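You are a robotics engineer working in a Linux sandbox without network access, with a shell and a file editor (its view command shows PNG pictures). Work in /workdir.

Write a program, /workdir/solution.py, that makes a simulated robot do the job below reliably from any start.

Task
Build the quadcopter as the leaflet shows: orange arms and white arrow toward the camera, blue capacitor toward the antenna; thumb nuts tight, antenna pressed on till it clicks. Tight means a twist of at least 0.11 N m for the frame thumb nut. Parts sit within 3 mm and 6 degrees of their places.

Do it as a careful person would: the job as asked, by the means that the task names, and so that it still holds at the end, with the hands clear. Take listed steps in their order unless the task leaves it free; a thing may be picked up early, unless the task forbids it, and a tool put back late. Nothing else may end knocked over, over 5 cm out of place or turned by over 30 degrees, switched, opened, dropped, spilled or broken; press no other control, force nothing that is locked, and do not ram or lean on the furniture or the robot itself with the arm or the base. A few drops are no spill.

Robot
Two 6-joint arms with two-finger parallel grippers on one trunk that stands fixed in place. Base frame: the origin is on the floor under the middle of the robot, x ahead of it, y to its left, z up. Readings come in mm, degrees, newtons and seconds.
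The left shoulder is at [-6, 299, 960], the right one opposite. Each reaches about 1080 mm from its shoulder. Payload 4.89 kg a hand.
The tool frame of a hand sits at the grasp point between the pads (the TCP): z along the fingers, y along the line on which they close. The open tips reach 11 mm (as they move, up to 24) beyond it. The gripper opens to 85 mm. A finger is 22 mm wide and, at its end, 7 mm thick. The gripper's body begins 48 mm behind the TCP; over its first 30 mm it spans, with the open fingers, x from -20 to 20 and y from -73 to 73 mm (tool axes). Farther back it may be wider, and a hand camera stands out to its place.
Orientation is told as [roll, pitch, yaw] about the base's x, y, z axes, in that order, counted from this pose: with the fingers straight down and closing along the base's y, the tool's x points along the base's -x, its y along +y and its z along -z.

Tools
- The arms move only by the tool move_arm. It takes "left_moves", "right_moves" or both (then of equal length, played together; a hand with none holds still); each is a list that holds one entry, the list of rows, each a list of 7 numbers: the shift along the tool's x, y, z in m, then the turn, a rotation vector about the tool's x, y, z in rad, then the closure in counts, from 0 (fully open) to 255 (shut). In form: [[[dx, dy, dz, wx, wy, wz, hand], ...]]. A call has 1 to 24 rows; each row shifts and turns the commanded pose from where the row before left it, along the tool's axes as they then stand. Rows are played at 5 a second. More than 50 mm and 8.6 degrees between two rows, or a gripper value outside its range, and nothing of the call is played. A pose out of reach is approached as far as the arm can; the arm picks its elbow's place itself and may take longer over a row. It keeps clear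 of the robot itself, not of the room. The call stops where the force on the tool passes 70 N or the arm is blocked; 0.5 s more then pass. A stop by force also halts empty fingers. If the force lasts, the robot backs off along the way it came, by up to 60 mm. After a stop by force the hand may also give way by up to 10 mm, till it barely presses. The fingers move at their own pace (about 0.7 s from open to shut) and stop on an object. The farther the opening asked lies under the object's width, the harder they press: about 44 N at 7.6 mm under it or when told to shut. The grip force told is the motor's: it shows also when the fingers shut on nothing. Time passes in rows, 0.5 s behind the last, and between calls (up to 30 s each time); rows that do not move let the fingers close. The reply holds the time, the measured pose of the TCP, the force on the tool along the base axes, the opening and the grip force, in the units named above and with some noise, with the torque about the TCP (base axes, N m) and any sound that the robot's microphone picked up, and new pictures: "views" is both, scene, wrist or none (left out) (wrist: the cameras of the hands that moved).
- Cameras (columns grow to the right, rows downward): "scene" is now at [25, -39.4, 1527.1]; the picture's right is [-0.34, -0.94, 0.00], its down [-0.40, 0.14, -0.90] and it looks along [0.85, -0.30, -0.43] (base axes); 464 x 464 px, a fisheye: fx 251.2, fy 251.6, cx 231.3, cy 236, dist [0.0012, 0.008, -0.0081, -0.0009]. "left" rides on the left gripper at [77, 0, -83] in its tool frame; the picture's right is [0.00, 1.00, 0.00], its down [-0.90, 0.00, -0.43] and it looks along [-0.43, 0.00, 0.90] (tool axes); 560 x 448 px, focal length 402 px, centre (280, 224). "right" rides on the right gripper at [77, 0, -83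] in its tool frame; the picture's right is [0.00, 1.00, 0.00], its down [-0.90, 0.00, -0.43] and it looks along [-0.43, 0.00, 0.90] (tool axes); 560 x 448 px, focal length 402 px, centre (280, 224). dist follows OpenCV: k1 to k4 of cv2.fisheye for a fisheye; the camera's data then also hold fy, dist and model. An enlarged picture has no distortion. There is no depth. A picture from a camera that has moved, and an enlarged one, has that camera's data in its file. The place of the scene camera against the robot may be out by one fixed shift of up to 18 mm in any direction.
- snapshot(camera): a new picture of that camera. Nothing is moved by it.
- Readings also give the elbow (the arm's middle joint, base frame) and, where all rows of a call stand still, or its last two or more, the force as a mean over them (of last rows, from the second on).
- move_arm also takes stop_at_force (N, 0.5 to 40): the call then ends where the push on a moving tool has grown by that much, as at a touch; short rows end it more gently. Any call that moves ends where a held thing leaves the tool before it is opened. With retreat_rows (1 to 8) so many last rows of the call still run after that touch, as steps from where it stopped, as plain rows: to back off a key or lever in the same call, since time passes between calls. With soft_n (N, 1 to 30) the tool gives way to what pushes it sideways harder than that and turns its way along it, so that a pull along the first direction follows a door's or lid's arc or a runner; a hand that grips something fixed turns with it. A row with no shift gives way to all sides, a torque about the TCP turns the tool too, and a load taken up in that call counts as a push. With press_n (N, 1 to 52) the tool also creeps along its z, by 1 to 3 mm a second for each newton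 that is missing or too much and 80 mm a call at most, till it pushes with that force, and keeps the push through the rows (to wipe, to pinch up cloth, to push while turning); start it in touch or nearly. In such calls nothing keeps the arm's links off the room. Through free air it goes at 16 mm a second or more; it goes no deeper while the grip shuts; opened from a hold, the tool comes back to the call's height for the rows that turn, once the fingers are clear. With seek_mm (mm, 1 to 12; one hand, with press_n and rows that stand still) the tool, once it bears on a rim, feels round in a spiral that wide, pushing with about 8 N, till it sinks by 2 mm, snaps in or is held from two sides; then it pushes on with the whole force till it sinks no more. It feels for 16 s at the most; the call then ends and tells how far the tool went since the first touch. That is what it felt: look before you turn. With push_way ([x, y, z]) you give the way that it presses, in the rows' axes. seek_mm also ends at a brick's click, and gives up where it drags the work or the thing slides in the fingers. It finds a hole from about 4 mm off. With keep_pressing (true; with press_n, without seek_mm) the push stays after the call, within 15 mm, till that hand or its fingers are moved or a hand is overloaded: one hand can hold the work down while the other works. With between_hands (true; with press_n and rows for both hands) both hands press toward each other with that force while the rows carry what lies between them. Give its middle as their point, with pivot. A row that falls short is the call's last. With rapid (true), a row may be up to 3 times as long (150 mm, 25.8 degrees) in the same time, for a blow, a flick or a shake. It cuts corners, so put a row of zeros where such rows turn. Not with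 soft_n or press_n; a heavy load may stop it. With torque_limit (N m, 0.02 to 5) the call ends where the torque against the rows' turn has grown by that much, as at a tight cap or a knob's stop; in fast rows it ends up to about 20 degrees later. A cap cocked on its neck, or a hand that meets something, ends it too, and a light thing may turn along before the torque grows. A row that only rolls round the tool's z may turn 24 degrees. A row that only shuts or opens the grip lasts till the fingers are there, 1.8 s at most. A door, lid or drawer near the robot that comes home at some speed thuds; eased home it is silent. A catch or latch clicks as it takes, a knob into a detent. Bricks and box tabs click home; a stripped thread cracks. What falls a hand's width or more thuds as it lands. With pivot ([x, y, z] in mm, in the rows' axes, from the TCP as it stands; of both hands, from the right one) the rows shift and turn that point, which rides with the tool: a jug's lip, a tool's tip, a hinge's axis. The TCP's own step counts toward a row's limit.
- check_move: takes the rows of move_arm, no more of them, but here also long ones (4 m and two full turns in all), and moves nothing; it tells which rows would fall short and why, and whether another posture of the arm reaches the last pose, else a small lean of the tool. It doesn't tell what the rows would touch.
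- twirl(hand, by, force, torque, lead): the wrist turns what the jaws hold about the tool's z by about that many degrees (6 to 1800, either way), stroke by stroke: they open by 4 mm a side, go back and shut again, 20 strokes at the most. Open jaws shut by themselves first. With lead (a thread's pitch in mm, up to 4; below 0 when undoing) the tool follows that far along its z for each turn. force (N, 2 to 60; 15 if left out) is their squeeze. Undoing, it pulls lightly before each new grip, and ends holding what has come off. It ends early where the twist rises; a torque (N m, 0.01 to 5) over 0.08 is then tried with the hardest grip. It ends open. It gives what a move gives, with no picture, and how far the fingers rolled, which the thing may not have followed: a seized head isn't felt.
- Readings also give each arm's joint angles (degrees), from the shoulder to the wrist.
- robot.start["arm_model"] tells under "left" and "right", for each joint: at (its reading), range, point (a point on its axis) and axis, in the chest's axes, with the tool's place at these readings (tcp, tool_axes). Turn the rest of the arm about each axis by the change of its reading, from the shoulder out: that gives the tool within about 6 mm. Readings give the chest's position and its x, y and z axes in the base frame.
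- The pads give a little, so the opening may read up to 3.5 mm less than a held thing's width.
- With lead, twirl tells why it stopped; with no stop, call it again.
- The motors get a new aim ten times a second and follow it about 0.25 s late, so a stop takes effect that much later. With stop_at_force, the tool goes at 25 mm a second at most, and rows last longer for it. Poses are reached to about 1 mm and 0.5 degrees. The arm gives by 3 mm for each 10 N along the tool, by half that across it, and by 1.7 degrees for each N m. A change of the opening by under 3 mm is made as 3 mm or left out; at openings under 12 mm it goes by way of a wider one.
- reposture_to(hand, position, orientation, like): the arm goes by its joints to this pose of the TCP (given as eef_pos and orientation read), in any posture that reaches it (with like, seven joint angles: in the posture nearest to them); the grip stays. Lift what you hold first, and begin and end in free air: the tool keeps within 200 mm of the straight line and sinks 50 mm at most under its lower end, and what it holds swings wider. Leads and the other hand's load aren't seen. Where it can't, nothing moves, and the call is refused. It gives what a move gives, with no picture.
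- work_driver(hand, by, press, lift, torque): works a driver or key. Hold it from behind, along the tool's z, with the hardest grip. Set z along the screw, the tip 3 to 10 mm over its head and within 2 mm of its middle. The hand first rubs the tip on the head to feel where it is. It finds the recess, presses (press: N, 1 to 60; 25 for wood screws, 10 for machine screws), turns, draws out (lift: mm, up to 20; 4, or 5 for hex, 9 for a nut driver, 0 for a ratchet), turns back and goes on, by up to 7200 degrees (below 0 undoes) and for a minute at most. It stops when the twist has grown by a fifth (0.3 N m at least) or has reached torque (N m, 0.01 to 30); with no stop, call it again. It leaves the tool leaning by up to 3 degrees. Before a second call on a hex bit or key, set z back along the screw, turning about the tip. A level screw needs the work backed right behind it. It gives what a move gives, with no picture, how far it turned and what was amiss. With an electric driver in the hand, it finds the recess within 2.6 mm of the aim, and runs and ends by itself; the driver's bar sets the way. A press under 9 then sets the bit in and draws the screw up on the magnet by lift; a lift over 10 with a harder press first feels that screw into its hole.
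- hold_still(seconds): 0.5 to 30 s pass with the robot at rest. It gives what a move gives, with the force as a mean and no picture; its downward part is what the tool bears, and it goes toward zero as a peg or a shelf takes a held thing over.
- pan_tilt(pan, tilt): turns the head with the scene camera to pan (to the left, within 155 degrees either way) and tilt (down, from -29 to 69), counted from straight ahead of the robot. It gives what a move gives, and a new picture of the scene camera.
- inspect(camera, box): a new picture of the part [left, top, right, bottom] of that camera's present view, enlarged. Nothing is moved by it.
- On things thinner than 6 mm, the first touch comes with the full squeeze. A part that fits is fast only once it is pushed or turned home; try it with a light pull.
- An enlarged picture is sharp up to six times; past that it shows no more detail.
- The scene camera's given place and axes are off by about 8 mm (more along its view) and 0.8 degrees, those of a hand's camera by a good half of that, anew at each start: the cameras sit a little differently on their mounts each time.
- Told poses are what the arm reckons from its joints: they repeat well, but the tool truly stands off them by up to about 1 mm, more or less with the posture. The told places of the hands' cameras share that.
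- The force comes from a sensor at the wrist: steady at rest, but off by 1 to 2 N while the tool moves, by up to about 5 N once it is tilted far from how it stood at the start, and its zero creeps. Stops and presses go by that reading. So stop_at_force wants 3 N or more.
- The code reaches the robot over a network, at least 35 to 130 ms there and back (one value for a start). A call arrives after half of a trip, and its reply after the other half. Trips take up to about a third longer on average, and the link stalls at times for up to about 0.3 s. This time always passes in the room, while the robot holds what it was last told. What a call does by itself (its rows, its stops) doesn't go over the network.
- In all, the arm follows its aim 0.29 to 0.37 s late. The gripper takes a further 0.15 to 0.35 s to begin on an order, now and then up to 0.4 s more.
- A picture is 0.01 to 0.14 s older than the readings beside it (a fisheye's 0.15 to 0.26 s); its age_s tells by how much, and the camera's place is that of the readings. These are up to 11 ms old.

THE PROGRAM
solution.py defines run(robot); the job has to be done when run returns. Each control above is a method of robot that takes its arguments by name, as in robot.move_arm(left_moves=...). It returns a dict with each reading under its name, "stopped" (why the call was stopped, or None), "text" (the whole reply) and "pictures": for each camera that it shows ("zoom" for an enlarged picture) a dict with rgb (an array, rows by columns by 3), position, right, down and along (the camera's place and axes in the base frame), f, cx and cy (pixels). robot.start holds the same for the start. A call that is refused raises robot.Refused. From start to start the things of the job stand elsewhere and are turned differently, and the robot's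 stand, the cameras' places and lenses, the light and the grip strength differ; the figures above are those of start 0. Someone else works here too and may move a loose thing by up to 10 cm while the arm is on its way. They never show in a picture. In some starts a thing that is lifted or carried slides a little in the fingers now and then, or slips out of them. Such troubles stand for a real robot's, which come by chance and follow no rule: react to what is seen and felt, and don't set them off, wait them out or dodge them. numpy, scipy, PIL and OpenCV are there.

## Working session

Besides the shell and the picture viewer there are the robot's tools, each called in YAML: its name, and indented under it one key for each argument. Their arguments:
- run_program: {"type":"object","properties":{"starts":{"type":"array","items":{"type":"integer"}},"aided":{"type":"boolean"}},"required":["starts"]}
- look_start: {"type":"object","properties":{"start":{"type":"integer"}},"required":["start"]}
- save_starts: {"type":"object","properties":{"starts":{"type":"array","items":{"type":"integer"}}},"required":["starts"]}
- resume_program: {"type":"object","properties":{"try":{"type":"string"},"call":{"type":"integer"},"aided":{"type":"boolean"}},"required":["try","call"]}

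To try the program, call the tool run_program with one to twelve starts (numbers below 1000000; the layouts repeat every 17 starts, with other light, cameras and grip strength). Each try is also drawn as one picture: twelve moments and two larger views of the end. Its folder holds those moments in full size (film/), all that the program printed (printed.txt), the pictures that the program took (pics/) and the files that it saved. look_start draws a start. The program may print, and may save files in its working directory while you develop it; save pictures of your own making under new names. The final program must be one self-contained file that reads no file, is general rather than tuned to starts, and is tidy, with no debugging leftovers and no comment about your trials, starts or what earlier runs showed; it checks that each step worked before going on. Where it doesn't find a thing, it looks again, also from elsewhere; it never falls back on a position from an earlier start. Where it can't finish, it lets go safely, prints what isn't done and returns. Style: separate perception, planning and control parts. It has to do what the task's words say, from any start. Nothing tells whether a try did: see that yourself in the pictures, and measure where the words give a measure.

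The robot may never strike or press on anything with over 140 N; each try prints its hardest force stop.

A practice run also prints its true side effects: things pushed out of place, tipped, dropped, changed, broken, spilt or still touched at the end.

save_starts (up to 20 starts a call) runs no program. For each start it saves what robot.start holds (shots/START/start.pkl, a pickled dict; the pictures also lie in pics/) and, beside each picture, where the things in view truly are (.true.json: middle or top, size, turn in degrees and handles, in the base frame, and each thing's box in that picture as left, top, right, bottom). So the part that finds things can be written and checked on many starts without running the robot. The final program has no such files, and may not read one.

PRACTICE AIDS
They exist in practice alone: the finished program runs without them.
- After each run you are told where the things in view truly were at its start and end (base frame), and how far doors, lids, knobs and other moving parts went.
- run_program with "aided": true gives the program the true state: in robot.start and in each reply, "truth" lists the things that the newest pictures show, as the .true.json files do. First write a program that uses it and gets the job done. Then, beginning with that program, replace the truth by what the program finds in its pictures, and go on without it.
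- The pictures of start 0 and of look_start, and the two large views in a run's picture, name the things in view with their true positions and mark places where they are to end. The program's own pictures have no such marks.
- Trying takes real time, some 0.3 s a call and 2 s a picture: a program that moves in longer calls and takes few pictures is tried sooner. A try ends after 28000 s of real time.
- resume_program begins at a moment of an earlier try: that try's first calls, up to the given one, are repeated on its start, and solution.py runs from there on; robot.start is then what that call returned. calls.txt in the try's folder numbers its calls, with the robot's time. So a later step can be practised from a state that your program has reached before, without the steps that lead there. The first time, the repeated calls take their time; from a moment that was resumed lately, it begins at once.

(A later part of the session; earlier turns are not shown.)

```bash
cd /workdir; sed -n 420,900p solution.py
```

```text
    shape: Shape
    pose: np.ndarray

    @property
    def pieces(self):
        return self.shape.pieces

    @property
    def centre(self):
        return place(self.pose, self.shape.centre)

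    def at(self, new_pose):
        return Body(self.shape, new_pose)

    def vertices(self):
        return place(self.pose, self.shape.vertices)

    def spans(self, points, margin=0.0):
        """Whether the points lie over an oblong body whose origin is its middle."""
        local = (np.asarray(points)[..., :2] - self.pose[:2, 3]) @ self.pose[:2, :2]
        return (np.abs(local) < self.shape.high[:2] + margin).all(-1)

    def crossed_by(self, origin, rays):
        """Whether any of the unit rays, given in the body's frame, comes near it."""
        offset = self.shape.centre - origin
        return bool(((rays @ offset) ** 2 >= offset @ offset - self.shape.radius ** 2).any())


# ======================================================================================================
# The kit: how each part is gripped, how it may lie, and where it goes
# ======================================================================================================

@dataclass(eq=False)
class Grip:
    tool: np.ndarray    # the tool's pose in the part's frame
    width: float
    cost: float
    fits: bool          # whether the part can be fitted with it, or only moved
    plunge: float       # how much farther the fingers go down if they meet nothing


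def grips(width, spots, tilts=(0, 15, 30), sides=(0, 180), frame=np.eye(4), fits=True, deepest=np.inf):
    """Grips that close along the y axis of a frame on the part. Each spot is the x and z of the fingertips and
    a cost. The hand may lean by the tilts in the plane of its pads, with its camera on either side.
    Thin parts need all the depth there is: beside them the fingers feel their way down to the deepest z."""
    found = []
    for (x, z, cost), side, tilt in itertools.product(spots, sides, sorted({*tilts, *(-t for t in tilts)})):
        tips = frame @ shift(x, 0, z + 6 * np.sin(np.radians(abs(tilt)))) @ turn("z", side)
        tool = tips @ turn("y", tilt) @ FINGERS_DOWN @ shift(z=-fingertip(width))
        found.append(Grip(tool, width, cost + (tilt < 0) * 0.3 + (side != 0) * 0.7, fits, max(z - deepest, 0)))
    return found


def improvised_grips(shape, frame):
    """Grips from above in a frame on the shape, closing along its y axis on two spots that face each other.
    The shape is mapped in the plane of the pads: how far each side of it stands out, in cells of 1 mm."""
    def under_pads(half_width, lowest, highest):
        size = highest - lowest + 1
        return np.roll(ndimage.maximum_filter(sides, (1, 2 * half_width + 1, size)), -lowest - size // 2, 2)

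    points = place(inverse(frame), shape.skin)
    corner = points.min(0) - (12, 0, 12)
    cells = np.rint(points - corner).astype(int)[:, ::2]
    sides = np.full((2, *cells.max(0) + (13, 64)), -1e3)
    for side, sign in zip(sides, (1, -1)):
        np.maximum.at(side, tuple(cells.T), sign * points[:, 1])
    outer, thickness, found = under_pads(12, -1, 62), under_pads(2, -2, 2).sum(0), []
    middle = place(inverse(frame), shape.centre) - corner
    for depth, cost in ((1, 3), (3, 1.2), (5, 0.4), (9, 0)):
        firm = (outer - under_pads(9, depth, 18) < 0.35).all(0) & (outer.sum(0) > 1.5) & (outer.sum(0) < 72)
        for x, z in np.argwhere(firm & ~np.roll(firm, -1, 1)):
            if (x - round(middle[0])) % 7 or cells[:, 1].max() - z > 62:
                continue
            width = outer[:, x, z].sum()
            contact = (thickness[max(x - 9, 0):x + 10, z + depth:z + 19] > width - 0.7).sum()
            tips = frame @ shift(corner[0] + x, (outer[0, x, z] - outer[1, x, z]) / 2, corner[2] + z)
            if contact:
                total = cost + min(25 / contact, 2) + abs(x - middle[0]) / 25 + 1.5 * (width < 6)
                found += [Grip(tips @ spin @ FINGERS_DOWN @ shift(z=-fingertip(width)), round(width), total, False,
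                               3 * (depth < 5)) for spin in HALF_TURNS]
    return found


class Kind(Shape):
    """A kind of part. Turns are the moves that leave it looking and fitting the same; rests are the ways in which
    it can be laid on a flat floor, the proper one first; slide is how far it goes down over its pins; perch is how
    high above the floor it may be expected, for parts that lie on ribs or on other parts; foot is the point about
    which it may rock as it lies."""

    def __init__(self, name, pieces, key_colour, grip_list=(), slide=0.0, turns=(np.eye(4),), rests=(np.eye(4),),
                 perch=0.0, foot=None):
        super().__init__(pieces)
        self.name, self.key_colour = name, key_colour
        self.slide, self.perch, self.foot = slide, perch, foot
        self.turns = np.array(turns)
        self.rests = [self.grounded(rest) for rest in rests]
        self.round = len(turns) > 2
        self.grips = [grip for grip in grip_list if not self.round or self.across_axis(grip)]
        self.key = Shape([piece for piece in pieces if piece.colour == key_colour and piece.traced])

    def across_axis(self, grip):
        """Whether the pads reach well past the part's axis; a round part slips out of them otherwise."""
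        axis = place(inverse(grip.tool), np.linspace(self.low, self.high, 100) * UP)
        return ((np.abs(axis[:, 0]) < FINGER_WIDTH / 2 - 2.5) & (axis[:, 2] < fingertip(grip.width) - 2.5)).any()

    @cached_property
    def all_grips(self):
        """The usual grips, and those that serve when the part has fallen or lies in a tight place."""
        closings = [np.eye(4)] if self.round else [turn("z", angle) for angle in (0, 90, 45, -45)]
        frames = [closing @ turn("y", angle) for closing in closings for angle in range(0, 360, 15)]
        frames += [SIDES[0] @ turn("y", angle) for angle in range(0, 15 if self.round else 360, 15)]
        return self.grips + [grip for frame in frames for grip in improvised_grips(self, frame)]

    def grounded(self, frame):
        """The pose with this orientation at which the part just touches a floor at height 0."""
        return pose((0, 0, -(self.vertices @ frame[2, :3]).min()), frame[:3, :3])

    def turned_like(self, frame, model):
        """Of the poses that look the same as this one, the one that is nearest to the model."""
        options = frame @ self.turns
        nearest = options[np.einsum("nij,ij->n", options[:, :3, :3], model[:3, :3]).argmax()]
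        return nearest @ turn("z", heading(inverse(nearest) @ model)) if self.round else nearest

    def squared(self, frame):
        """The pose, with a round part that leans rolled about its axis so that grips on it close level."""
        leaning = self.round and 5 < lean(frame) < 175
        return frame @ turn("z", np.degrees(np.arctan2(frame[2, 1], frame[2, 0]))) if leaning else frame

    def alike(self, a, b, apart, turned_by):
        """Whether two poses differ by less than so many mm and degrees."""
        a = self.turned_like(a, b)
        angle = lean(inverse(b) @ a) if self.round else angle_between(a, b)
        return np.linalg.norm(place(a, self.centre) - place(b, self.centre)) < apart and angle < turned_by


HALF_TURNS = [np.eye(4), turn("z", 180)]
ROUND = [turn("z", angle) for angle in range(0, 360, 15)]
SIDES = [turn("x", 90), turn("x", -90)]
CROSSWISE, UPSIDE_DOWN = turn("z", 90), turn("y", 180)
# A flat part is turned over by standing it on its edge, leaning so that it tips the right way up.
FLAT_RESTS = [np.eye(4), turn("y", 75), turn("y", -75), UPSIDE_DOWN]
SHALLOW, STEEP = (0, 10, 20, 30), (0, 15, 30, 45)
BOARD_SPOTS = [(x, z, abs(x) / 6 + cost) for x in (0, 7, -7) for z, cost in ((1, 0), (3.2, 1))]
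PLATE_SPOTS = [(x, z, abs(x) / 15 + cost) for x in (0, 12, -12, 25, -25) for z, cost in ((-3, 0), (0.9, 1), (3.2, 3))]


def motor_arm(colour):
    held = grips(12.4, [(48, -3, 0), (48, 0.8, 0.8)]) + grips(12, [(72, -2, 2.5), (24, 0.8, 2.5)])
    for spin in ROUND[::2]:
        held += grips(28, [(0, 11, 3)], STEEP, [0], shift(*MOTOR) @ spin, fits=False)
    return Kind(f"{colour} motor arm", motor_arm_pieces(colour), colour, held, slide=44, foot=(*MOTOR, -11),
                rests=[turn("y", -5.4), np.eye(4), *(turn("y", -3.7) @ side for side in SIDES)])


BOTTOM_PLATE = Kind("bottom plate", bottom_plate_pieces(), "black", grips(58, [(0, 4, 0), (0, 7, 1)], STEEP))
ORANGE_ARM, TEAL_ARM = motor_arm("orange"), motor_arm("teal")
CLAMP_PLATE = Kind("clamp plate", clamp_plate_pieces(), "black",
                   grips(33.5, [(13, 9, 0)], STEEP) + grips(33.5, [(13, 9, 0)], STEEP, frame=CROSSWISE, fits=False),
                   slide=39, turns=HALF_TURNS, rests=FLAT_RESTS, perch=9)
SPEED_CONTROLLER = Kind("speed controller", speed_controller_pieces(), "red",
                        grips(42, BOARD_SPOTS, SHALLOW, deepest=-2), slide=18.5, rests=FLAT_RESTS)
FLIGHT_CONTROLLER = Kind("flight controller", flight_controller_pieces(), "blue",
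                         grips(39, BOARD_SPOTS, SHALLOW, deepest=-2)
                         + grips(39, BOARD_SPOTS, SHALLOW, frame=CROSSWISE, fits=False, deepest=-2),
                         slide=10.5, rests=FLAT_RESTS)
NOSE_CAMERA = Kind("nose camera", nose_camera_pieces(), "crimson",
                   grips(32, [(-1.5, 6, 0), (-1.5, 11, 0.4), (3, 11, 1)], STEEP)
                   + grips(28.5, [(0, 6, 2)], STEEP, frame=shift(4.2) @ CROSSWISE, fits=False),
                   slide=12, rests=[np.eye(4), turn("y", -90), *SIDES, UPSIDE_DOWN])
STANDOFF = Kind("standoff", standoff_pieces(), "red",
                grips(10.5, [(0, 13, 0), (0, 19, 0.8), *((x, 15, 1) for x in (3.2, -3.2, 5, -5))], STEEP, [0]),
                slide=36.5, turns=ROUND + [shift(z=28) @ turn("x", 180) @ spin for spin in ROUND],
                rests=[np.eye(4), turn("y", 90)])
TOP_PLATE = Kind("top plate", top_plate_pieces(), "black", grips(58, PLATE_SPOTS, SHALLOW, [0], deepest=-5),
                 slide=8.5, turns=HALF_TURNS, rests=FLAT_RESTS, perch=9)
NUT = Kind("thumb nut", nut_pieces(), "gold",
           grips(17, [(0, 3, 0)], [0], [0])
           + grips(17, [(x, z, 0.1 + abs(x) / 6 + (z - 3) / 3) for x in (0, 4, -4, 7.5, -7.5) for z in (3, 6)],
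                   (0, 12, 24, 36), [0], fits=False),
           slide=6, turns=ROUND, rests=[np.eye(4), turn("y", 90), UPSIDE_DOWN])
ANTENNA = Kind("antenna", antenna_pieces(), "red",
               grips(17.6, [(0, 53, 0)], (0, 15), [0])
               + grips(17.6, [(0, 53, 0), (2, 54, 0.5), (-2, 54, 0.5)], (30, 45), [0], fits=False),
               slide=8, turns=ROUND, rests=[np.eye(4), turn("y", 87.5)])

ARM_TRAY = Kind("arm tray", tray_pieces(270, [(x, -4.5, 14, 3.5, 15) for x in (-67.5, -17.5, 32.5, 82.5)]), "tray")
PLATE_TRAY = Kind("plate tray", tray_pieces(280, [(56, y, 17.5, 3.5, 13) for y in (14, -24.5)]
                                            + [(x, -106, 3.5, 20, 13) for x in (-30, 40)],
                                            [(-25.5, y) for y in (107.5, 61, 14.5, -31)]), "tray")
LEAFLET = Kind("leaflet", leaflet_pieces(), "white")

# The steps of the leaflet: each part with its seat in the bottom plate's frame.
LEAFLET_STEPS = [
    *[(ORANGE_ARM if x > 0 else TEAL_ARM, shift(x, y, 11) @ turn("z", np.sign(y) * (45 if x > 0 else 135)))
      for x, y in STUDS],
    (CLAMP_PLATE, shift(z=16)),
    (SPEED_CONTROLLER, shift(z=21.5)),
    (FLIGHT_CONTROLLER, shift(z=29.5)),
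    (NOSE_CAMERA, shift(CAMERA_PINS[0][0], 0, 11)),
    *[(STANDOFF, shift(x, y, 18.5)) for x, y in STUDS],
    (TOP_PLATE, shift(z=46.5)),
    *[(NUT, shift(*STUDS[corner], 49)) for corner in (0, 2, 1, 3)],
    (ANTENNA, shift(*SOCKET, 15)),
]
KIT = Counter([BOTTOM_PLATE] + [kind for kind, _ in LEAFLET_STEPS])
FINISHED_DRONE = Shape(BOTTOM_PLATE.pieces + [p.moved(seat) for kind, seat in LEAFLET_STEPS for p in kind.pieces])


# ======================================================================================================
# Perception
# ======================================================================================================

# How the surfaces look once the camera's colour cast is taken out; the first shade is the usual one.
SHADES = {
    "mat": [(78, 118, 97), (42, 68, 55)],
    "tray": [(178, 170, 150), (110, 104, 90)],
    "black": [(46, 46, 45), (26, 25, 24), (68, 68, 67)],
    "grey": [(135, 137, 138)],
    "white": [(232, 234, 228)],
    "steel": [(190, 190, 186), (150, 152, 148)],
    "orange": [(215, 115, 57), (145, 80, 44)],
    "teal": [(50, 145, 146), (48, 112, 113)],
    "red": [(165, 42, 35), (125, 32, 24), (82, 36, 28), (205, 55, 45), (135, 62, 52)],
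    "crimson": [(168, 54, 72), (108, 42, 52), (215, 75, 100), (170, 116, 124)],
    "gold": [(170, 132, 42), (120, 95, 42), (235, 205, 92), (245, 240, 180)],
    "yellow": [(190, 158, 62)],
    "purple": [(113, 78, 162), (80, 55, 120)],
    "blue": [(56, 75, 124), (53, 62, 92), (108, 118, 160)],
    "green": [(52, 91, 63)],
}
ALIKE = [{"gold", "yellow"}, {"mat", "green"}, {"white", "steel", "grey"}]
COLOUR_AXES = np.array([[1 / 3, 1 / 3, 1 / 3], [1, -1, 0], [0.5, 0.5, -1]]) * [[0.6], [1], [1]]


def tone(rgb):
    """Brightness and two colour opponents; their differences do not depend on exposure or colour cast."""
    return np.log(np.asarray(rgb, np.float32) + 12) @ COLOUR_AXES.T.astype(np.float32)


def colour_step(inside, outside):
    """The direction in which the tone changes on passing from the outside colour (the mat, if there is none) to
    the inside one. Brightness counts for little, since shadows and gloss change it too."""
    if "bore" in (inside, outside):
        return np.array([-1.0 if inside == "bore" else 1.0, 0, 0])
    return unit((tone(SHADES[inside][0]) - tone(SHADES[outside or "mat"][0])) * (0.15, 1, 1))


PICTURE = np.array([560.0, 448.0])
FOCAL = 401.5
CAMERA_TILT = 25.5
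CAMERA_MOUNT = shift(76.7, 0, -82.9) @ turn("y", -CAMERA_TILT) @ turn("z", 90)


def cast(origin, rays, bodies):
    """For each unit ray: the range of what is met first, and its piece (None where nothing is)."""
    nearest, met = np.full(len(rays), np.inf), np.full(len(rays), None, object)
    for body in bodies:
        start, local = place(inverse(body.pose), origin), rays @ body.pose[:3, :3]
        for piece in body.pieces if body.crossed_by(start, local) else ():
            reach = piece.entry(start, local)
            closer = reach < nearest
            nearest[closer], met[closer] = reach[closer], piece
    return nearest, met


@dataclass
class Eye:
    """What has been learnt about a hand's camera: how it sits on its mount, and its colour cast."""
    error: np.ndarray = field(default_factory=lambda: np.eye(4))
    gains: np.ndarray = field(default_factory=lambda: np.ones(3))


class View:
    """A picture, the place of the camera that took it, and the hand as it stood in the way."""

    def __init__(self, picture, eye, hand):
        left, _, right = np.linalg.svd(np.stack([picture[k] for k in ("right", "down", "along")], 1))
        self.told = pose(picture["position"], left @ right)
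        self.eye = eye
        self.error = np.eye(4)      # of the arm in this posture
        self.focal = float(picture["f"])
        self.centre = np.array([picture["cx"], picture["cy"]]) - 0.5
        self.raw = picture["rgb"]
        self.size = np.array(self.raw.shape[1::-1])
        self.hand = hand

    @cached_property
    def rgb(self):
        return cv2.GaussianBlur(self.raw.astype(np.float32) * np.float32(self.eye.gains), (0, 0), 0.7)

    @property
    def pose(self):
        return self.told @ self.eye.error @ self.error

    def project(self, points):
        local = place(inverse(self.pose), points)
        return self.centre + self.focal * local[..., :2] / np.maximum(local[..., 2:], 1.0)

    def rays(self, pixels):
        local = np.concatenate([(pixels - self.centre) / self.focal, np.ones(pixels.shape[:-1] + (1,))], -1)
        return unit(local) @ self.pose[:3, :3].T

    def on_plane(self, pixels, z):
        rays = self.rays(pixels)
        return self.pose[:3, 3] + rays * (z - self.pose[2, 3]) / np.minimum(rays[..., 2:], -1e-3)

    def holds(self, pixels, border=0):
        return ((pixels >= border) & (pixels <= self.size - 1 - border)).all(-1)

    def faces(self, body):
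        """Whether any of the body lies within the picture."""
        return bool(self.holds(self.project(place(body.pose, body.shape.rough_skin))).any())

    def seen_from(self, frame):
        """The direction in which the camera lies, in this frame."""
        return unit(place(inverse(frame), self.pose[:3, 3]))

    def cast(self, pixels, bodies):
        return cast(self.pose[:3, 3], self.rays(pixels), bodies)

    def hand_mask(self, margin):
        mask = np.zeros(self.rgb.shape[:2], np.uint8)
        for piece in self.hand.pieces:
            corners = np.clip(self.project(place(self.hand.pose, piece.vertices)), -2e4, 2e4)
            cv2.fillConvexPoly(mask, cv2.convexHull(corners.astype(np.int32)), 1)
        return cv2.dilate(mask, np.ones((2 * margin + 1,) * 2, np.uint8)) > 0


# ---- Measuring things by their edges ----

@dataclass
class Contour:
    """Points of a body's colour edges as one view should show them."""
    points: np.ndarray      # in the body's frame
    normals: np.ndarray     # in the picture, pointing out of the piece
    steps: np.ndarray       # the change of tone to expect
    weights: np.ndarray


def rims(piece, frame, view):
    """The closed lines that may show as edges: each with the sense of its outward normal, and whether it is
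    the crease between a plate's lit top and its darker side."""
    pixels = view.project(place(frame, piece.vertices)).astype(np.float32)
    yield piece.vertices[cv2.convexHull(pixels, returnPoints=False).ravel()], 1, False
    if piece.holes:
        yield piece.vertices[piece.vertices[:, 2] == piece.high[2]], 1, True
    for hole in piece.holes:
        yield at_height(hole, piece.low[2]), -1, False
        yield at_height(hole, piece.high[2]), -1, False
        yield at_height(hole, piece.high[2]), -1, True


def expected_contour(view, body, others=(), spacing=5.0):
    """Walks round each piece and keeps the stretches that are in plain sight and part two colours."""
    points, normals, owners, creases = [], [], [], []
    for piece in (piece for piece in body.pieces if piece.traced):
        for line, sense, crease in rims(piece, body.pose, view):
            line = np.vstack([line, line[:1]])
            pixels = view.project(place(body.pose, line))
            sides = np.diff(pixels, axis=0)
            run = np.r_[0, np.cumsum(np.linalg.norm(sides, axis=1) + 1e-9)]
            count = int(np.clip(run[-1] / spacing, 8, 1500))
            marks = (np.arange(count) + 0.5) * run[-1] / count
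            side = np.searchsorted(run, marks) - 1
            share = (marks - run[side]) / (run[side + 1] - run[side])
            area = (pixels[:-1, 0] * sides[:, 1] - pixels[:-1, 1] * sides[:, 0]).sum()
            points.append(line[side] + share[:, None] * (line[side + 1] - line[side]))
            normals.append(unit(sides[side, ::-1] * (1, -1)) * np.sign(area) * sense)
            owners += [piece] * count
            creases += [crease] * count
    pixels = view.project(place(body.pose, np.vstack(points)))
    shown = view.holds(pixels, 4)
    points, normals, pixels = np.vstack(points)[shown], np.vstack(normals)[shown], pixels[shown]
    owners, creases = np.array(owners, object)[shown], np.array(creases)[shown]
    ranges = np.linalg.norm(place(body.pose, points) - view.pose[:3, 3], axis=1)
    probes = np.vstack([pixels + step * normals for step in (-0.6, 0.6, -2.5, 2.5)])
    reach, met = (a.reshape(4, -1) for a in view.cast(probes, [body, view.hand, *others]))
    keep, steps = [], []
    for i, piece in enumerate(owners):
        inside, outside, deep_inside, far_outside = (None if m is None else m.colour for m in met[:, i])
        plain = met[0, i] is piece and deep_inside == inside and reach[1, i] > ranges[i] - 0.5
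        if plain and creases[i] and met[3, i] is piece:
            keep.append(i)
            steps.append((inside, "bore"))
        elif plain and not creases[i] and not {outside, far_outside} & {inside, "metal", "hand"}:
            keep.append(i)
            steps.append((inside, outside))
    table = {pair: colour_step(*pair) for pair in set(steps)}
    weights = np.minimum(spacing * ranges[keep] / view.focal / 3.0, 1.0)
    return Contour(points[keep], normals[keep], np.array([table[pair] for pair in steps]).reshape(-1, 3), weights)


def find_edges(view, frame, contour, reach):
    """Looks along each normal for the expected change of tone; gives the pixels and which were found."""
    world = place(frame, contour.points)
    pixels = view.project(world)
    scale = view.focal / np.linalg.norm(world - view.pose[:3, 3], axis=1)
    limit = np.maximum(reach * scale, 2.0)
    span = int(min(limit.max(), 70)) + 4
    offsets = np.arange(-span, span + 1)
    profile = 0
    for aside in (-1.5, 0, 1.5):
        middle = pixels + aside * contour.normals[:, ::-1] * (1, -1)
        grid = (middle[:, None] + offsets[:, None] * contour.normals[:, None]).astype(np.float32)
        profile = profile + cv2.remap(view.rgb, grid, None, cv2.INTER_LINEAR, borderMode=cv2.BORDER_REPLICATE) / 3
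    along = np.einsum("nkc,nc->nk", tone(profile), contour.steps)
    contrast = along[:, :-4] - along[:, 4:]
    slope = np.linalg.norm(profile[:, 2:] - profile[:, :-2], axis=2)
    before, here, after, offsets = slope[:, :-2], slope[:, 1:-1], slope[:, 2:], offsets[2:-2]
    valid = (here >= before) & (here > after) & (contrast > 0.07) & (np.abs(offsets) <= limit[:, None])
    merit = valid * np.minimum(contrast, 0.4) * np.exp(-0.7 * (offsets / limit[:, None]) ** 2)
    best = (np.arange(len(merit)), merit.argmax(1))
    bend = np.minimum(before[best] - 2 * here[best] + after[best], -1e-6)
    offset = offsets[best[1]] + np.clip(0.5 * (before[best] - after[best]) / bend, -0.5, 0.5)
    return pixels + offset[:, None] * contour.normals, merit[best] > 0, np.minimum(contrast[best] / 0.25, 1.0)


def edge_terms(view, frame, contour, targets):
    """Edge misses in mm, how they change with a shift and turn of the body and of the camera, and mm per pixel."""
    world = place(frame, contour.points)
    local = (world - view.pose[:3, 3]) @ view.pose[:3, :3]
    pixel_size = local[:, 2] / view.focal
    misses = ((view.project(world) - targets) * contour.normals).sum(1) * pixel_size
    in_camera = np.c_[contour.normals, -(contour.normals * local[:, :2]).sum(1) / local[:, 2]]
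    in_world = in_camera @ view.pose[:3, :3].T
    by_body = np.c_[in_world, np.cross(world - frame[:3, 3], in_world)]
    return misses, by_body, -np.c_[in_camera, np.cross(local, in_camera)], pixel_size


def belief(shifts, turns, axes=np.eye(3), lever=(0, 0, 0)):
    """How firmly a pose is held to its guess, from the doubt in mm along and in degrees about these axes.
    The shifts are those of the point that lies at lever from the pose's origin."""
    frame = np.block([[np.eye(3), np.zeros((3, 3))], [np.cross(np.eye(3), lever), np.eye(3)]])
    frame = frame @ np.kron(np.eye(2), axes[:3, :3])
    return frame @ np.diag(np.r_[np.broadcast_to(shifts, 3), np.radians(np.broadcast_to(turns, 3))] ** -2.0) @ frame.T


MOUNT_BELIEF = belief((3, 3, 7), 0.5)
POSTURE_BELIEF = belief(0.3, 0.07)
SWELL = 0.4     # pixels


def departure(frame, guess):
    return np.r_[frame[:3, 3] - guess[:3, 3], to_vector(frame[:3, :3] @ guess[:3, :3].T)]


@dataclass
class Fit:
    pose: np.ndarray
    support: float      # the share of the expected edges that lie where they should
    length: float       # how much edge that is, in mm


def fit_bodies(bodies, views, beliefs, reaches, others=(), calibrate=False):
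    """Moves the bodies till their edges match the views. Blur and bevels make things look a little fatter or
    thinner, so each body's swell is fitted as well. With calibrate, so are the errors of the camera's mount and
    of the arm in each view."""
    guesses, frames, swells = [body.pose for body in bodies], [body.pose for body in bodies], np.zeros(len(bodies))
    cameras = [views[0].eye, *views] if calibrate else []
    beliefs = [*beliefs, MOUNT_BELIEF, *[POSTURE_BELIEF] * len(views)][:len(bodies) + len(cameras)]
    prior = block_diag(*beliefs, np.eye(len(bodies)) / SWELL ** 2)
    for reach in reaches:
        matches = []
        for (v, view), (k, body) in itertools.product(enumerate(views), enumerate(bodies)):
            rest = [other.at(frame) for other, frame in zip(bodies, frames) if other is not body]
            contour = expected_contour(view, body.at(frames[k]), [*rest, *others], 5.0 if reach < 1.5 else 8.0)
            if len(contour.points):
                matches.append((v, k, contour, *find_edges(view, frames[k], contour, reach)))
        for narrowing in (0.6, 0.4, 0.3, 0.2, 0.2):
            drift = [*map(departure, frames, guesses), *(departure(camera.error, np.eye(4)) for camera in cameras)]
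            normal, pull = prior.copy(), prior @ np.r_[np.ravel(drift), swells]
            agreed, expected = np.zeros(len(bodies)), np.full(len(bodies), 1e-6)
            for v, k, contour, targets, found, clarity in matches:
                misses, by_body, by_camera, pixel_size = edge_terms(views[v], frames[k], contour, targets)
                misses += swells[k] * pixel_size
                noise = np.hypot(0.12, 0.4 * pixel_size)
                weight = found * clarity * contour.weights / (1 + (misses / np.maximum(narrowing * reach, noise)) ** 2)
                by_pose = np.zeros((len(misses), len(beliefs), 6))
                by_pose[:, k] = by_body
                if calibrate:
                    by_pose[:, len(bodies)] = by_pose[:, len(bodies) + 1 + v] = by_camera
```

```bash
cd /workdir; sed -n 900,1380p solution.py
```

```text
                    by_pose[:, len(bodies)] = by_pose[:, len(bodies) + 1 + v] = by_camera
                jacobian = np.c_[by_pose.reshape(len(misses), -1), np.outer(pixel_size, np.eye(len(bodies))[k])]
                normal += jacobian.T @ (jacobian * (weight / noise ** 2)[:, None])
                pull += jacobian.T @ (weight / noise ** 2 * misses)
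                agreed[k] += contour.weights[found & (np.abs(misses) < 2.5 * noise)].sum()
                expected[k] += contour.weights.sum()
            step = -np.linalg.solve(normal, pull)
            steps, swells = step[:-len(bodies)].reshape(-1, 6), swells + step[-len(bodies):]
            frames = [pose(f[:3, 3] + s[:3], from_vector(s[3:]) @ f[:3, :3]) for f, s in zip(frames, steps)]
            for camera, s in zip(cameras, steps[len(bodies):]):
                camera.error = camera.error @ pose(s[:3], from_vector(s[3:]))
    return [Fit(f, a / e, 3 * a) for f, a, e in zip(frames, agreed, expected)]


def fit_body(body, views, firmness, reaches, others=()):
    return fit_bodies([body], views, [firmness], reaches, others)[0]


# ---- Finding things by their colours ----

COLOURS = [*SHADES, "metal", "bore"]
BLANK, UNTOLD = 255, COLOURS.index("green")     # in a sketch: nothing, and what cannot be told from the mat
REDDISH = ("red", "crimson", "orange")
PASSES_FOR = dict.fromkeys(REDDISH, REDDISH) | {"tray": ("tray", "white")}      # in the shade, or in glare


def colour_chances(rgb):
    """For each colour and pixel, the chance that the pixel shows that colour."""
    tones = tone(rgb) / np.float32((0.17, 0.11, 0.13))
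    weights = []
    for shades in SHADES.values():
        gaps = [((tones - centre) ** 2).sum(-1) for centre in tone(shades) / np.float32((0.17, 0.11, 0.13))]
        weights.append((1 + np.min(gaps, 0) / 4) ** -4)
    own = dict(zip(SHADES, weights / (np.sum(weights, 0) + 1e-3)))
    chances = {name: sum(own[n] for n in next((group for group in ALIKE if name in group), [name])) for name in own}
    chances["red"], chances["crimson"] = own["red"] + own["crimson"] / 2, own["crimson"] + own["red"] / 2
    return chances | dict.fromkeys(("metal", "bore"), 1 - chances["mat"] - chances["tray"])


def evenly_exposed(rgb):
    """The picture, brightened or darkened till the mat and the trays have their usual shades."""
    sample = rgb[::6, ::6]
    chances = colour_chances(sample)
    ratios = np.concatenate([sample[chances[name] > 0.8][:, 1] / SHADES[name][0][1] for name in ("mat", "tray")])
    return rgb / np.float32(np.percentile(ratios, 60)) if len(ratios) > 200 else rgb


def colour_gains(pictures):
    """The factors that take a camera's colour cast out, from the green of the mat in its pictures."""
    rgb = np.vstack([picture[::4, ::4].reshape(-1, 3) for picture in pictures]).astype(float)
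    green = (rgb[:, 1] > 1.15 * rgb[:, 0]) & (rgb[:, 1] > rgb[:, 2]) & (rgb[:, 1] > 50)
    if green.sum() < 200:
        raise Trouble("the bench's mat is not in sight")
    gains = SHADES["mat"][0] / np.median(rgb[green], 0)
    return gains / gains[1]


@dataclass
class Match:
    """How well a body explains a view, in shares of the body's area."""
    pose: np.ndarray
    area: float = 0.0       # in square mm
    in_sight: float = 0.0
    agreement: float = 0.0  # what has the body's colours
    bare: float = 0.0       # what shows the bare bench instead
    gain: float = 0.0       # the agreement that no known part accounts for, less what is bare
    key: float = 0.0        # the agreement within the pieces of its key colour

    @property
    def merit(self):
        return self.gain * self.area ** 0.75

    @property
    def present(self):
        return self.agreement - self.bare > 0.35 * self.in_sight

    @property
    def convincing(self):
        return self.in_sight > 0.5 and self.agreement - self.bare > 0.25 and self.gain > 0.15 and self.key > 0.3


class Sight:
    """A view sorted into colours at about a pixel per mm, and how much of it the known things explain."""

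    def __init__(self, view, outline=None):
        self.view = view
        middle = view.on_plane(view.size / 2, TABLE_Z)
        self.scale = float(np.clip(np.linalg.norm(middle - view.pose[:3, 3]) / view.focal / 0.7, 0.1, 1))
        rgb = cv2.resize(view.rgb, None, fx=self.scale, fy=self.scale, interpolation=cv2.INTER_AREA)
        self.chances = colour_chances(evenly_exposed(rgb))
        self.clear = cv2.resize(np.float32(~view.hand_mask(3)), rgb.shape[1::-1], interpolation=cv2.INTER_NEAREST)
        if outline is not None:
            pixels = np.stack(np.meshgrid(*map(np.arange, rgb.shape[1::-1])), -1)
            self.clear *= inset(outline, view.on_plane(self.to_view(pixels), TABLE_Z)) > 1
        self.bare = self.chances["mat"] + self.chances["tray"]
        self.open = self.clear.copy()      # what no known part explains
        self.found_patches = {}

    def to_view(self, pixels):
        return (pixels + 0.5) / self.scale - 0.5

    def project(self, points):
        return (self.view.project(points) + 0.5) * self.scale - 0.5

    def pixels_per_mm(self, point):
        return self.scale * self.view.focal / np.linalg.norm(point - self.view.pose[:3, 3], axis=-1)

    def sketch(self, body):
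        """The body's colours as the view should show them, and the pixel of that picture's top left corner."""
        world = body.vertices()
        pixels = np.clip(self.project(world), -300, np.array(self.clear.shape[::-1]) + 300)
        corner = np.floor(pixels.min(0)).astype(int)
        canvas = np.full((np.ceil(pixels.max(0)).astype(int) - corner + 1)[::-1], BLANK, np.uint8)
        points = np.int32((pixels - corner) * 8)
        starts = np.cumsum([0] + [len(piece.vertices) for piece in body.pieces])
        for k in np.argsort(np.maximum.reduceat(world[:, 2], starts[:-1]), kind="stable"):
            piece = body.pieces[k]
            rim = cv2.convexHull(points[starts[k]:starts[k + 1]])
            cv2.fillConvexPoly(canvas, rim, COLOURS.index(piece.colour), shift=3)
            for hole in piece.holes:
                if np.ptp(hole, axis=0).min() > 8:
                    rim = self.project(place(body.pose, at_height(hole, piece.high[2])))
                    cv2.fillConvexPoly(canvas, np.int32((rim - corner) * 8), BLANK, shift=3)
        return canvas, corner

    def claim(self, body):
        """Counts the body as known."""
        self.found_patches = {}
        canvas, corner = self.sketch(body)
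        canvas = cut_out(canvas, -corner, self.clear.shape, BLANK)
        for number in np.unique(canvas[canvas != BLANK]):
            area = cv2.dilate(np.uint8(canvas == number), np.ones((3, 3), np.uint8)) > 0
            colours = PASSES_FOR.get(COLOURS[number], [COLOURS[number]])
            self.open[area] *= np.clip(1 - 1.5 * sum(self.chances[colour][area] for colour in colours), 0, 1)

    def blank_out(self, body):
        canvas, corner = self.sketch(body)
        area = np.uint8(cut_out(canvas, -corner, self.clear.shape, BLANK) != BLANK)
        self.clear *= cv2.dilate(area, np.ones((7, 7), np.uint8)) == 0
        self.open *= self.clear

    def match(self, body, reach=0.0):
        """The best match for the body when it is shifted along the bench by up to reach."""
        canvas, corner = self.sketch(body)
        span = int(reach * self.pixels_per_mm(body.centre))
        corner, size = corner - span, np.add(canvas.shape, 2 * span)
        clear, unexplained, bare = (cut_out(image, corner, size) for image in (self.clear, self.open, self.bare))
        stencils = {COLOURS[n]: np.float32(canvas == n) for n in np.unique(canvas) if n not in (BLANK, UNTOLD)}
        if not stencils:
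            return Match(body.pose)
        chances = {name: cut_out(self.chances[name], corner, size) for name in stencils}
        gains = sum(cv2.matchTemplate(chances[name] * unexplained - bare * clear, stencil, cv2.TM_CCORR)
                    for name, stencil in stencils.items())
        row, column = np.unravel_index(np.argmax(gains), gains.shape)
        window = np.s_[row:row + canvas.shape[0], column:column + canvas.shape[1]]
        whole = sum(stencils.values())
        area, seen = whole.sum(), clear[window] * whole
        shares = {name: (chances[name][window] * stencil * seen).sum() for name, stencil in stencils.items()}
        key = getattr(body.shape, "key_colour", None)
        pixel = self.to_view(self.project(body.centre) + (column - span, row - span))
        moved = shift(*(self.view.on_plane(pixel, body.centre[2]) - body.centre)) @ body.pose
        return Match(moved, area / self.pixels_per_mm(body.centre) ** 2, seen.sum() / area, sum(shares.values()) / area,
                     (bare[window] * seen).sum() / area, gains[row, column] / area,
                     shares[key] / stencils[key].sum() if key in shares else 0.0)

    def best_match(self, shape, poses, reach, step):
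        """The best match near any of the poses, whose headings lie that step apart."""
        matches = sorted((self.match(Body(shape, frame), reach) for frame in poses), key=lambda match: -match.merit)[:4]
        while step > 2:
            step /= 2
            matches = [max(match, *(self.match(Body(shape, spun(match.pose, shape.centre, angle)), 3)
                                    for angle in (step, -step)), key=lambda match: match.merit) for match in matches]
        return max(matches, key=lambda match: match.merit)

    def patches(self, kind):
        """The pixels in the middles of the unexplained patches that have the kind's key colour."""
        colour = kind.key_colour
        if colour not in self.found_patches:
            mask = np.uint8(self.chances[colour] * self.open > 0.5)
            if colour == "black":
                mask = cv2.morphologyEx(mask, cv2.MORPH_OPEN, np.ones((5, 5), np.uint8))
            _, _, stats, middles = cv2.connectedComponentsWithStats(mask)
            middles = self.to_view(middles[1:])
            areas = stats[1:, cv2.CC_STAT_AREA] / self.pixels_per_mm(self.view.on_plane(middles, TABLE_Z)) ** 2
            self.found_patches[colour] = middles, areas
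        middles, areas = self.found_patches[colour]
        return [tuple(middle) for middle in middles[areas > 15 + 0.05 * np.prod((kind.key.high - kind.key.low)[:2])]]


def cut_out(image, corner, size, fill=0):
    """The part of the image with this top left corner (column, row) and size (rows, columns)."""
    result = np.full(size, fill, image.dtype)
    low, high = np.maximum(corner[::-1], 0), np.minimum(corner[::-1] + size, image.shape)
    if (high > low).all():
        (top, left), (bottom, right) = low - corner[::-1], high - corner[::-1]
        result[top:bottom, left:right] = image[low[0]:high[0], low[1]:high[1]]
    return result


def inset(outline, points):
    """How far the points lie inside an outline, given as lines that have it on their negative side."""
    return -(np.asarray(points)[..., :2] @ outline[:, :2].T + outline[:, 2]).max(-1)


# ---- Searching for a part that has fallen: it may lie any way round and on top of anything ----

DIRECTIONS = unit(thinned(unit(np.random.default_rng(0).normal(size=(5000, 3))), 0.26))
SAMPLES = 160


@lru_cache(maxsize=None)
def aspects(kind):
    """How a part shows from each of the directions: points spread evenly over it, their colours, and its area."""
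    points, colours, areas = [], [], []
    for direction in DIRECTIONS:
        eye, across = kind.centre + 260 * direction, aligning(UP, direction)[:, :2]
        extent = (kind.vertices - kind.centre) @ across * 1.1
        spots = np.random.default_rng(0).uniform(extent.min(0), extent.max(0), (3000, 2))
        rays = unit(kind.centre + spots @ across.T - eye)
        ranges, pieces = cast(eye, rays, [Body(kind, np.eye(4))])
        hits = np.flatnonzero(np.isfinite(ranges))
        chosen = np.resize(hits, SAMPLES)
        points.append(eye + rays[chosen] * ranges[chosen, None])
        colours.append([COLOURS.index(piece.colour) for piece in pieces[chosen]])
        areas.append(np.ptp(extent, axis=0).prod() * len(hits) / len(rays))
    return np.array(points), np.array(colours), np.array(areas)


class Clues:
    """For each colour and pixel of a sight: how much better that colour explains the pixel than the known things."""

    def __init__(self, sight, bodies):
        self.sight, shape = sight, sight.clear.shape
        pixels = np.stack(np.meshgrid(*map(np.arange, shape[::-1])), -1).reshape(-1, 2)
        ranges, pieces = sight.view.cast(sight.to_view(pixels), bodies)
        expected = np.array([piece.colour if piece else "mat" for piece in pieces]).reshape(shape)
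        explained = sight.bare.copy()
        for name in np.unique(expected):
            chance = sum(sight.chances[alike] for alike in PASSES_FOR.get(name, [name]))
            near = cv2.dilate(np.uint8(expected == name), np.ones((3, 3), np.uint8))
            explained = np.maximum(explained, np.minimum(chance, 1) * near)
        self.ranges = ranges.reshape(shape)
        self.gains = np.array([cv2.GaussianBlur((sight.chances[name] - explained) * sight.clear, (0, 0), 1)
                               for name in COLOURS])
        self.gains[:, [0, -1]] = self.gains[:, :, [0, -1]] = 0

    def rays_to(self, colour):
        """Rays to the unexplained pixels of this colour."""
        rows, columns = np.nonzero(self.gains[COLOURS.index(colour)] > 0.4)
        return self.sight.view.rays(self.sight.to_view(np.c_[columns, rows]))

    def scores(self, kind, frames):
        """For each pose of a part, the square mm that it explains, less those that it contradicts."""
        points, colours, areas = aspects(kind)
        eye = self.sight.view.pose[:3, 3]
        toward = np.einsum("ni,nij->nj", eye - frames[:, :3, 3], frames[:, :3, :3]) - kind.centre
        aspect = (toward @ DIRECTIONS.T).argmax(1)
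        world = place_all(frames, points[aspect])
        pixels = np.clip(np.rint(self.sight.project(world)), 0, np.array(self.ranges.shape[::-1]) - 1).astype(int)
        where = pixels[..., 1], pixels[..., 0]
        shown = np.linalg.norm(world - eye, axis=2) < self.ranges[where] + 3
        return (self.gains[(colours[aspect], *where)] * shown).mean(1) * areas[aspect]


def lowest_points(kind, frames):
    return (frames[:, 2, :3] @ kind.vertices.T).min(1) + frames[:, 2, 3]


def scattered_poses(kind, clue, rng, count=5000):
    """Random poses, half of them in the part's usual rests, that put its key colour where the clue shows it."""
    rays = clue.rays_to(kind.key_colour)
    if not len(rays):
        return np.empty((0, 4, 4))
    frames = np.tile(np.eye(4), (count, 1, 1))
    spins = from_vector(rng.uniform(0, 2 * np.pi, (count, 1)) * UP)
    frames[:, :3, :3] = spins @ rng.choice(kind.rests, count)[:, :3, :3]
    frames[::2, :3, :3] = Rotation.from_quat(rng.normal(size=(count // 2, 4))).as_matrix()
    anchors = np.einsum("nij,nj->ni", frames[:, :3, :3], rng.choice(kind.key.rough_skin, count))
    heights = anchors[:, 2] - lowest_points(kind, frames) + TABLE_Z + STUD_TOP * rng.random(count) ** 2
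    eye, rays = clue.sight.view.pose[:3, 3], rng.choice(rays, count)
    frames[:, :3, 3] = eye + rays * ((heights - eye[2]) / np.minimum(rays[:, 2], -0.1))[:, None] - anchors
    return frames


def likely_poses(kind, clues, allowed, count=4):
    """The poses that explain the clues best, found by climbing from random ones.
    Allowed tells of poses whether they may be taken."""
    def scores(frames):
        return np.where(allowed(frames), sum(clue.scores(kind, frames) for clue in clues), -np.inf)

    rng = np.random.default_rng()
    frames = np.vstack([scattered_poses(kind, clue, rng) for clue in clues])
    frames = frames[allowed(frames)]
    if not len(frames):
        return []
    values = scores(frames)
    spread = (kind.rough_skin - kind.centre).var(0)
    scales = np.r_[1, 1, 1, (spread.sum() - spread) ** -0.5]
    for stride, number in zip(np.geomspace(8, 1, 30), np.geomspace(120, 24, 30).astype(int)):
        frames = frames[np.argsort(-values)[:number]]
        moves = rng.normal(size=(len(frames) * 16, 6)) * rng.random((len(frames) * 16, 6)) ** 2 * stride * scales
        moves[::16] = 0
        steps = np.tile(np.eye(4), (len(moves), 1, 1))
        steps[:, :3, :3] = from_vector(moves[:, 3:])
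        steps[:, :3, 3] = moves[:, :3] + kind.centre - steps[:, :3, :3] @ kind.centre
        trials = frames[:, None] @ steps.reshape(-1, 16, 4, 4)
        results = scores(trials.reshape(-1, 4, 4)).reshape(-1, 16)
        frames, values = trials[np.arange(len(frames)), results.argmax(1)], results.max(1)
    found = []
    for k in np.argsort(-values):
        if values[k] > max(0.6 * values.max(), 30) and not any(kind.alike(frames[k], other, 6, 25) for other in found):
            found.append(frames[k])
    return found[:count]


END_ON = 0.55   # the cosine from which on an end of a nut faces the camera


def shows_collar(views, frame):
    """Whether a nut at this pose shows the rim of its collar. Its outline alone hardly tells its ends apart."""
    radii, clarities = np.arange(3.6, 7.7, 0.2), []
    for view in (view for view in views if view.seen_from(frame)[2] < -END_ON / 2):
        spokes = at_height(circle(2, sides=48), 0)
        points = spokes[spokes @ view.seen_from(frame) > 0, None] * radii[:, None]
        shades = tone(cv2.remap(view.rgb, np.float32(view.project(place(frame, points))), None, cv2.INTER_LINEAR))
        steps = np.abs(shades[:, 4:, 0] - shades[:, :-4, 0])
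        on_rim, on_face = (np.median(steps[:, ring].max(1)) for ring in (radii[2:-2] > 5.7, radii[2:-2] < 5.3))
        clarities.append(on_rim / (on_face + 0.012))
    return sum(clarities) > 2 * len(clarities)


# ---- Keeping track of the bench ----

class Mosaic:
    """The mat and the pale things on it as several views show them, on a plan of the bench."""

    CELL = 2.0

    def __init__(self, views):
        self.grid = np.moveaxis(np.mgrid[400:1400:self.CELL, -1100:600:self.CELL], 0, -1)
        points = np.dstack([self.grid, np.full(self.grid.shape[:2], TABLE_Z + 3)])
        total = 0
        for view in views:
            sight = Sight(view)
            layers = np.dstack([sight.chances["mat"], sight.chances["tray"] + sight.chances["white"],
                                np.ones_like(sight.clear)]) * sight.clear[..., None]
            total = total + cv2.remap(layers, np.float32(sight.project(points)), None, cv2.INTER_LINEAR)
        self.mat, self.pale = np.moveaxis(total[..., :2] / np.maximum(total[..., 2:], 0.5), -1, 0)

    def outline(self):
        """The mat's edge, as lines that have it on their negative side."""
        green = ndimage.binary_opening(self.mat > 0.5, np.ones((7, 7)))
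        corners = cv2.convexHull(np.float32(self.grid[green]))
        return ConvexHull(cv2.approxPolyDP(corners, 3, True)[:, 0]).equations

    def tray(self, kind, side):
        """The tray in the left (1) or right (-1) part of the bench: a pale oblong with the mat round it."""
        offsets = np.moveaxis(np.mgrid[-100:101, -100:101], 0, -1) * self.CELL
        middle = np.average(self.grid[..., 1], weights=self.mat)
        best = (0.0, None)
        for angle in np.arange(-30, 30, 1.5):
            depth = (kind.high[:2] - np.abs(offsets @ turn("z", angle)[:2, :2])).min(-1)
            stencil = np.float32(np.sign(depth) * (np.abs(depth) < 16))
            scores = cv2.filter2D(self.pale - self.mat, -1, stencil / np.abs(stencil).sum(), borderType=0)
            scores[side * (self.grid[..., 1] - middle) < 0] = 0
            if scores.max() > best[0]:
                best = scores.max(), shift(*self.grid.reshape(-1, 2)[scores.argmax()], TABLE_Z) @ turn("z", angle)
        if best[0] < 0.35:
            raise Trouble(f"the {kind.name} is not in sight")
        return Body(kind, best[1])

    def leaflet(self, trays):
        """The leaflet, from the straight line along which its pale face rises from the mat."""
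        foot = (np.roll(self.mat, 2, 0) > 0.5) & (self.mat < 0.5) & (np.roll(self.pale, -3, 0) > 0.5)
        points = self.grid[foot]
        for tray in trays:
            points = points[~tray.spans(points, 12)]
        best = (0, None)
        for angle in np.arange(-30, 30, 0.5) if len(points) else ():
            depths, across = (points @ turn("z", angle)[:2, :2]).T
            near = np.abs(depths - np.sort(depths)[::5, None]) < 4
            line = near[near.sum(1).argmax()]
            if line.sum() > best[0]:
                middle = np.percentile(across[line], (1, 99)).mean()
                best = line.sum(), turn("z", angle) @ shift(depths[line].mean(), middle, TABLE_Z)
        if best[0] < 60:
            raise Trouble("the leaflet is not in sight")
        return Body(LEAFLET, best[1])


@dataclass(eq=False)
class Part(Body):
    """A part of the kit. Its seat is its pose on the bottom plate, once it has been fitted."""
    seat: np.ndarray = None
    misses: int = 0     # how often a hand has failed to grip it

    @property
    def kind(self):
        return self.shape

    def at(self, new_pose):
        return Part(self.shape, new_pose)

    def near(self, other, margin=0.0):
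        """Whether its middle lies within the span of the other part."""
        return np.linalg.norm(self.centre - other.centre) < other.kind.radius + margin


MOTOR_ARMS = (ORANGE_ARM, TEAL_ARM)
GOOD_FIT, FAIR_FIT, ROUGH_FIT = 0.75, 0.5, 0.35     # supports
TRAY_BELIEF = belief((4, 4, 0.1), (0.05, 0.05, 2))
TRAY_SHIFTS = sorted(itertools.product(range(-36, 37, 12), repeat=2), key=np.linalg.norm)


class Bench:
    """What is known of the things on the bench."""

    def __init__(self):
        self.outline = None     # of the mat, as lines that have it on their negative side
        self.fixtures = []      # the trays and the leaflet
        self.loose = []
        self.held = []
        self.fitted = []
        self.site = None        # the pose of the drone's bottom plate
        self.drone_shape = None

    def drone(self):
        return Body(self.drone_shape, self.site)

    def bodies(self, but=()):
        return ([self.drone()] if self.fitted else []) + [b for b in self.fixtures + self.loose if b not in but]

    def of_kind(self, *kinds):
        return [part for part in self.loose if part.kind in kinds]

    def count(self):
        return Counter(part.kind for part in self.loose + self.held + self.fitted)

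    def missing(self):
        return KIT - self.count()

    def forget(self, kind):
        """Drops the loose parts of this kind and their neighbours, so that they are looked for afresh."""
        parts = self.of_kind(kind)
        self.loose = [other for other in self.loose if not any(part.near(other, 40) for part in parts)]

    def add_to_drone(self, part, seat):
        """From now on the part is seen as one with the bottom plate. Arms have too much play to steer by."""
        pieces = self.drone_shape.pieces if self.fitted else []
        self.drone_shape = Shape(pieces + [piece.moved(seat, part.kind not in MOTOR_ARMS) for piece in part.pieces])
        self.loose.remove(part)
        self.fitted.append(part)
        part.seat = seat

    def trays(self):
        return [body for body in self.fixtures if body.shape is not LEAFLET]

    def floor(self, points):
        """The height of the mat, or of a tray's floor, under the points."""
        return TABLE_Z + TRAY_FLOOR * np.any([tray.spans(points) for tray in self.trays()], axis=0)

    # ---- Finding things by their colours ----

    def map_out(self, views):
        """Starts afresh from views of the whole bench, with the mat, the trays and the leaflet."""
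        mosaic = Mosaic(views)
        trays = [mosaic.tray(ARM_TRAY, 1), mosaic.tray(PLATE_TRAY, -1)]
        self.outline, self.fixtures, self.loose = mosaic.outline(), [*trays, mosaic.leaflet(trays)], []
        for tray in trays:
            fit = fit_body(tray, views, TRAY_BELIEF, (6, 3, 1.5))
            tray.pose = fit.pose

    def sight(self, view):
        """A sight of the view in which the leaflet and the things in the hands are left out."""
        sight = Sight(view, self.outline)
        for body in self.held + [body for body in self.fixtures if body.shape is LEAFLET]:
            sight.blank_out(body)
        return sight

    def locate(self, sight, kind, pixel):
        """Matches for a part of this kind that shows its key colour at about this pixel: one for each way in which
```

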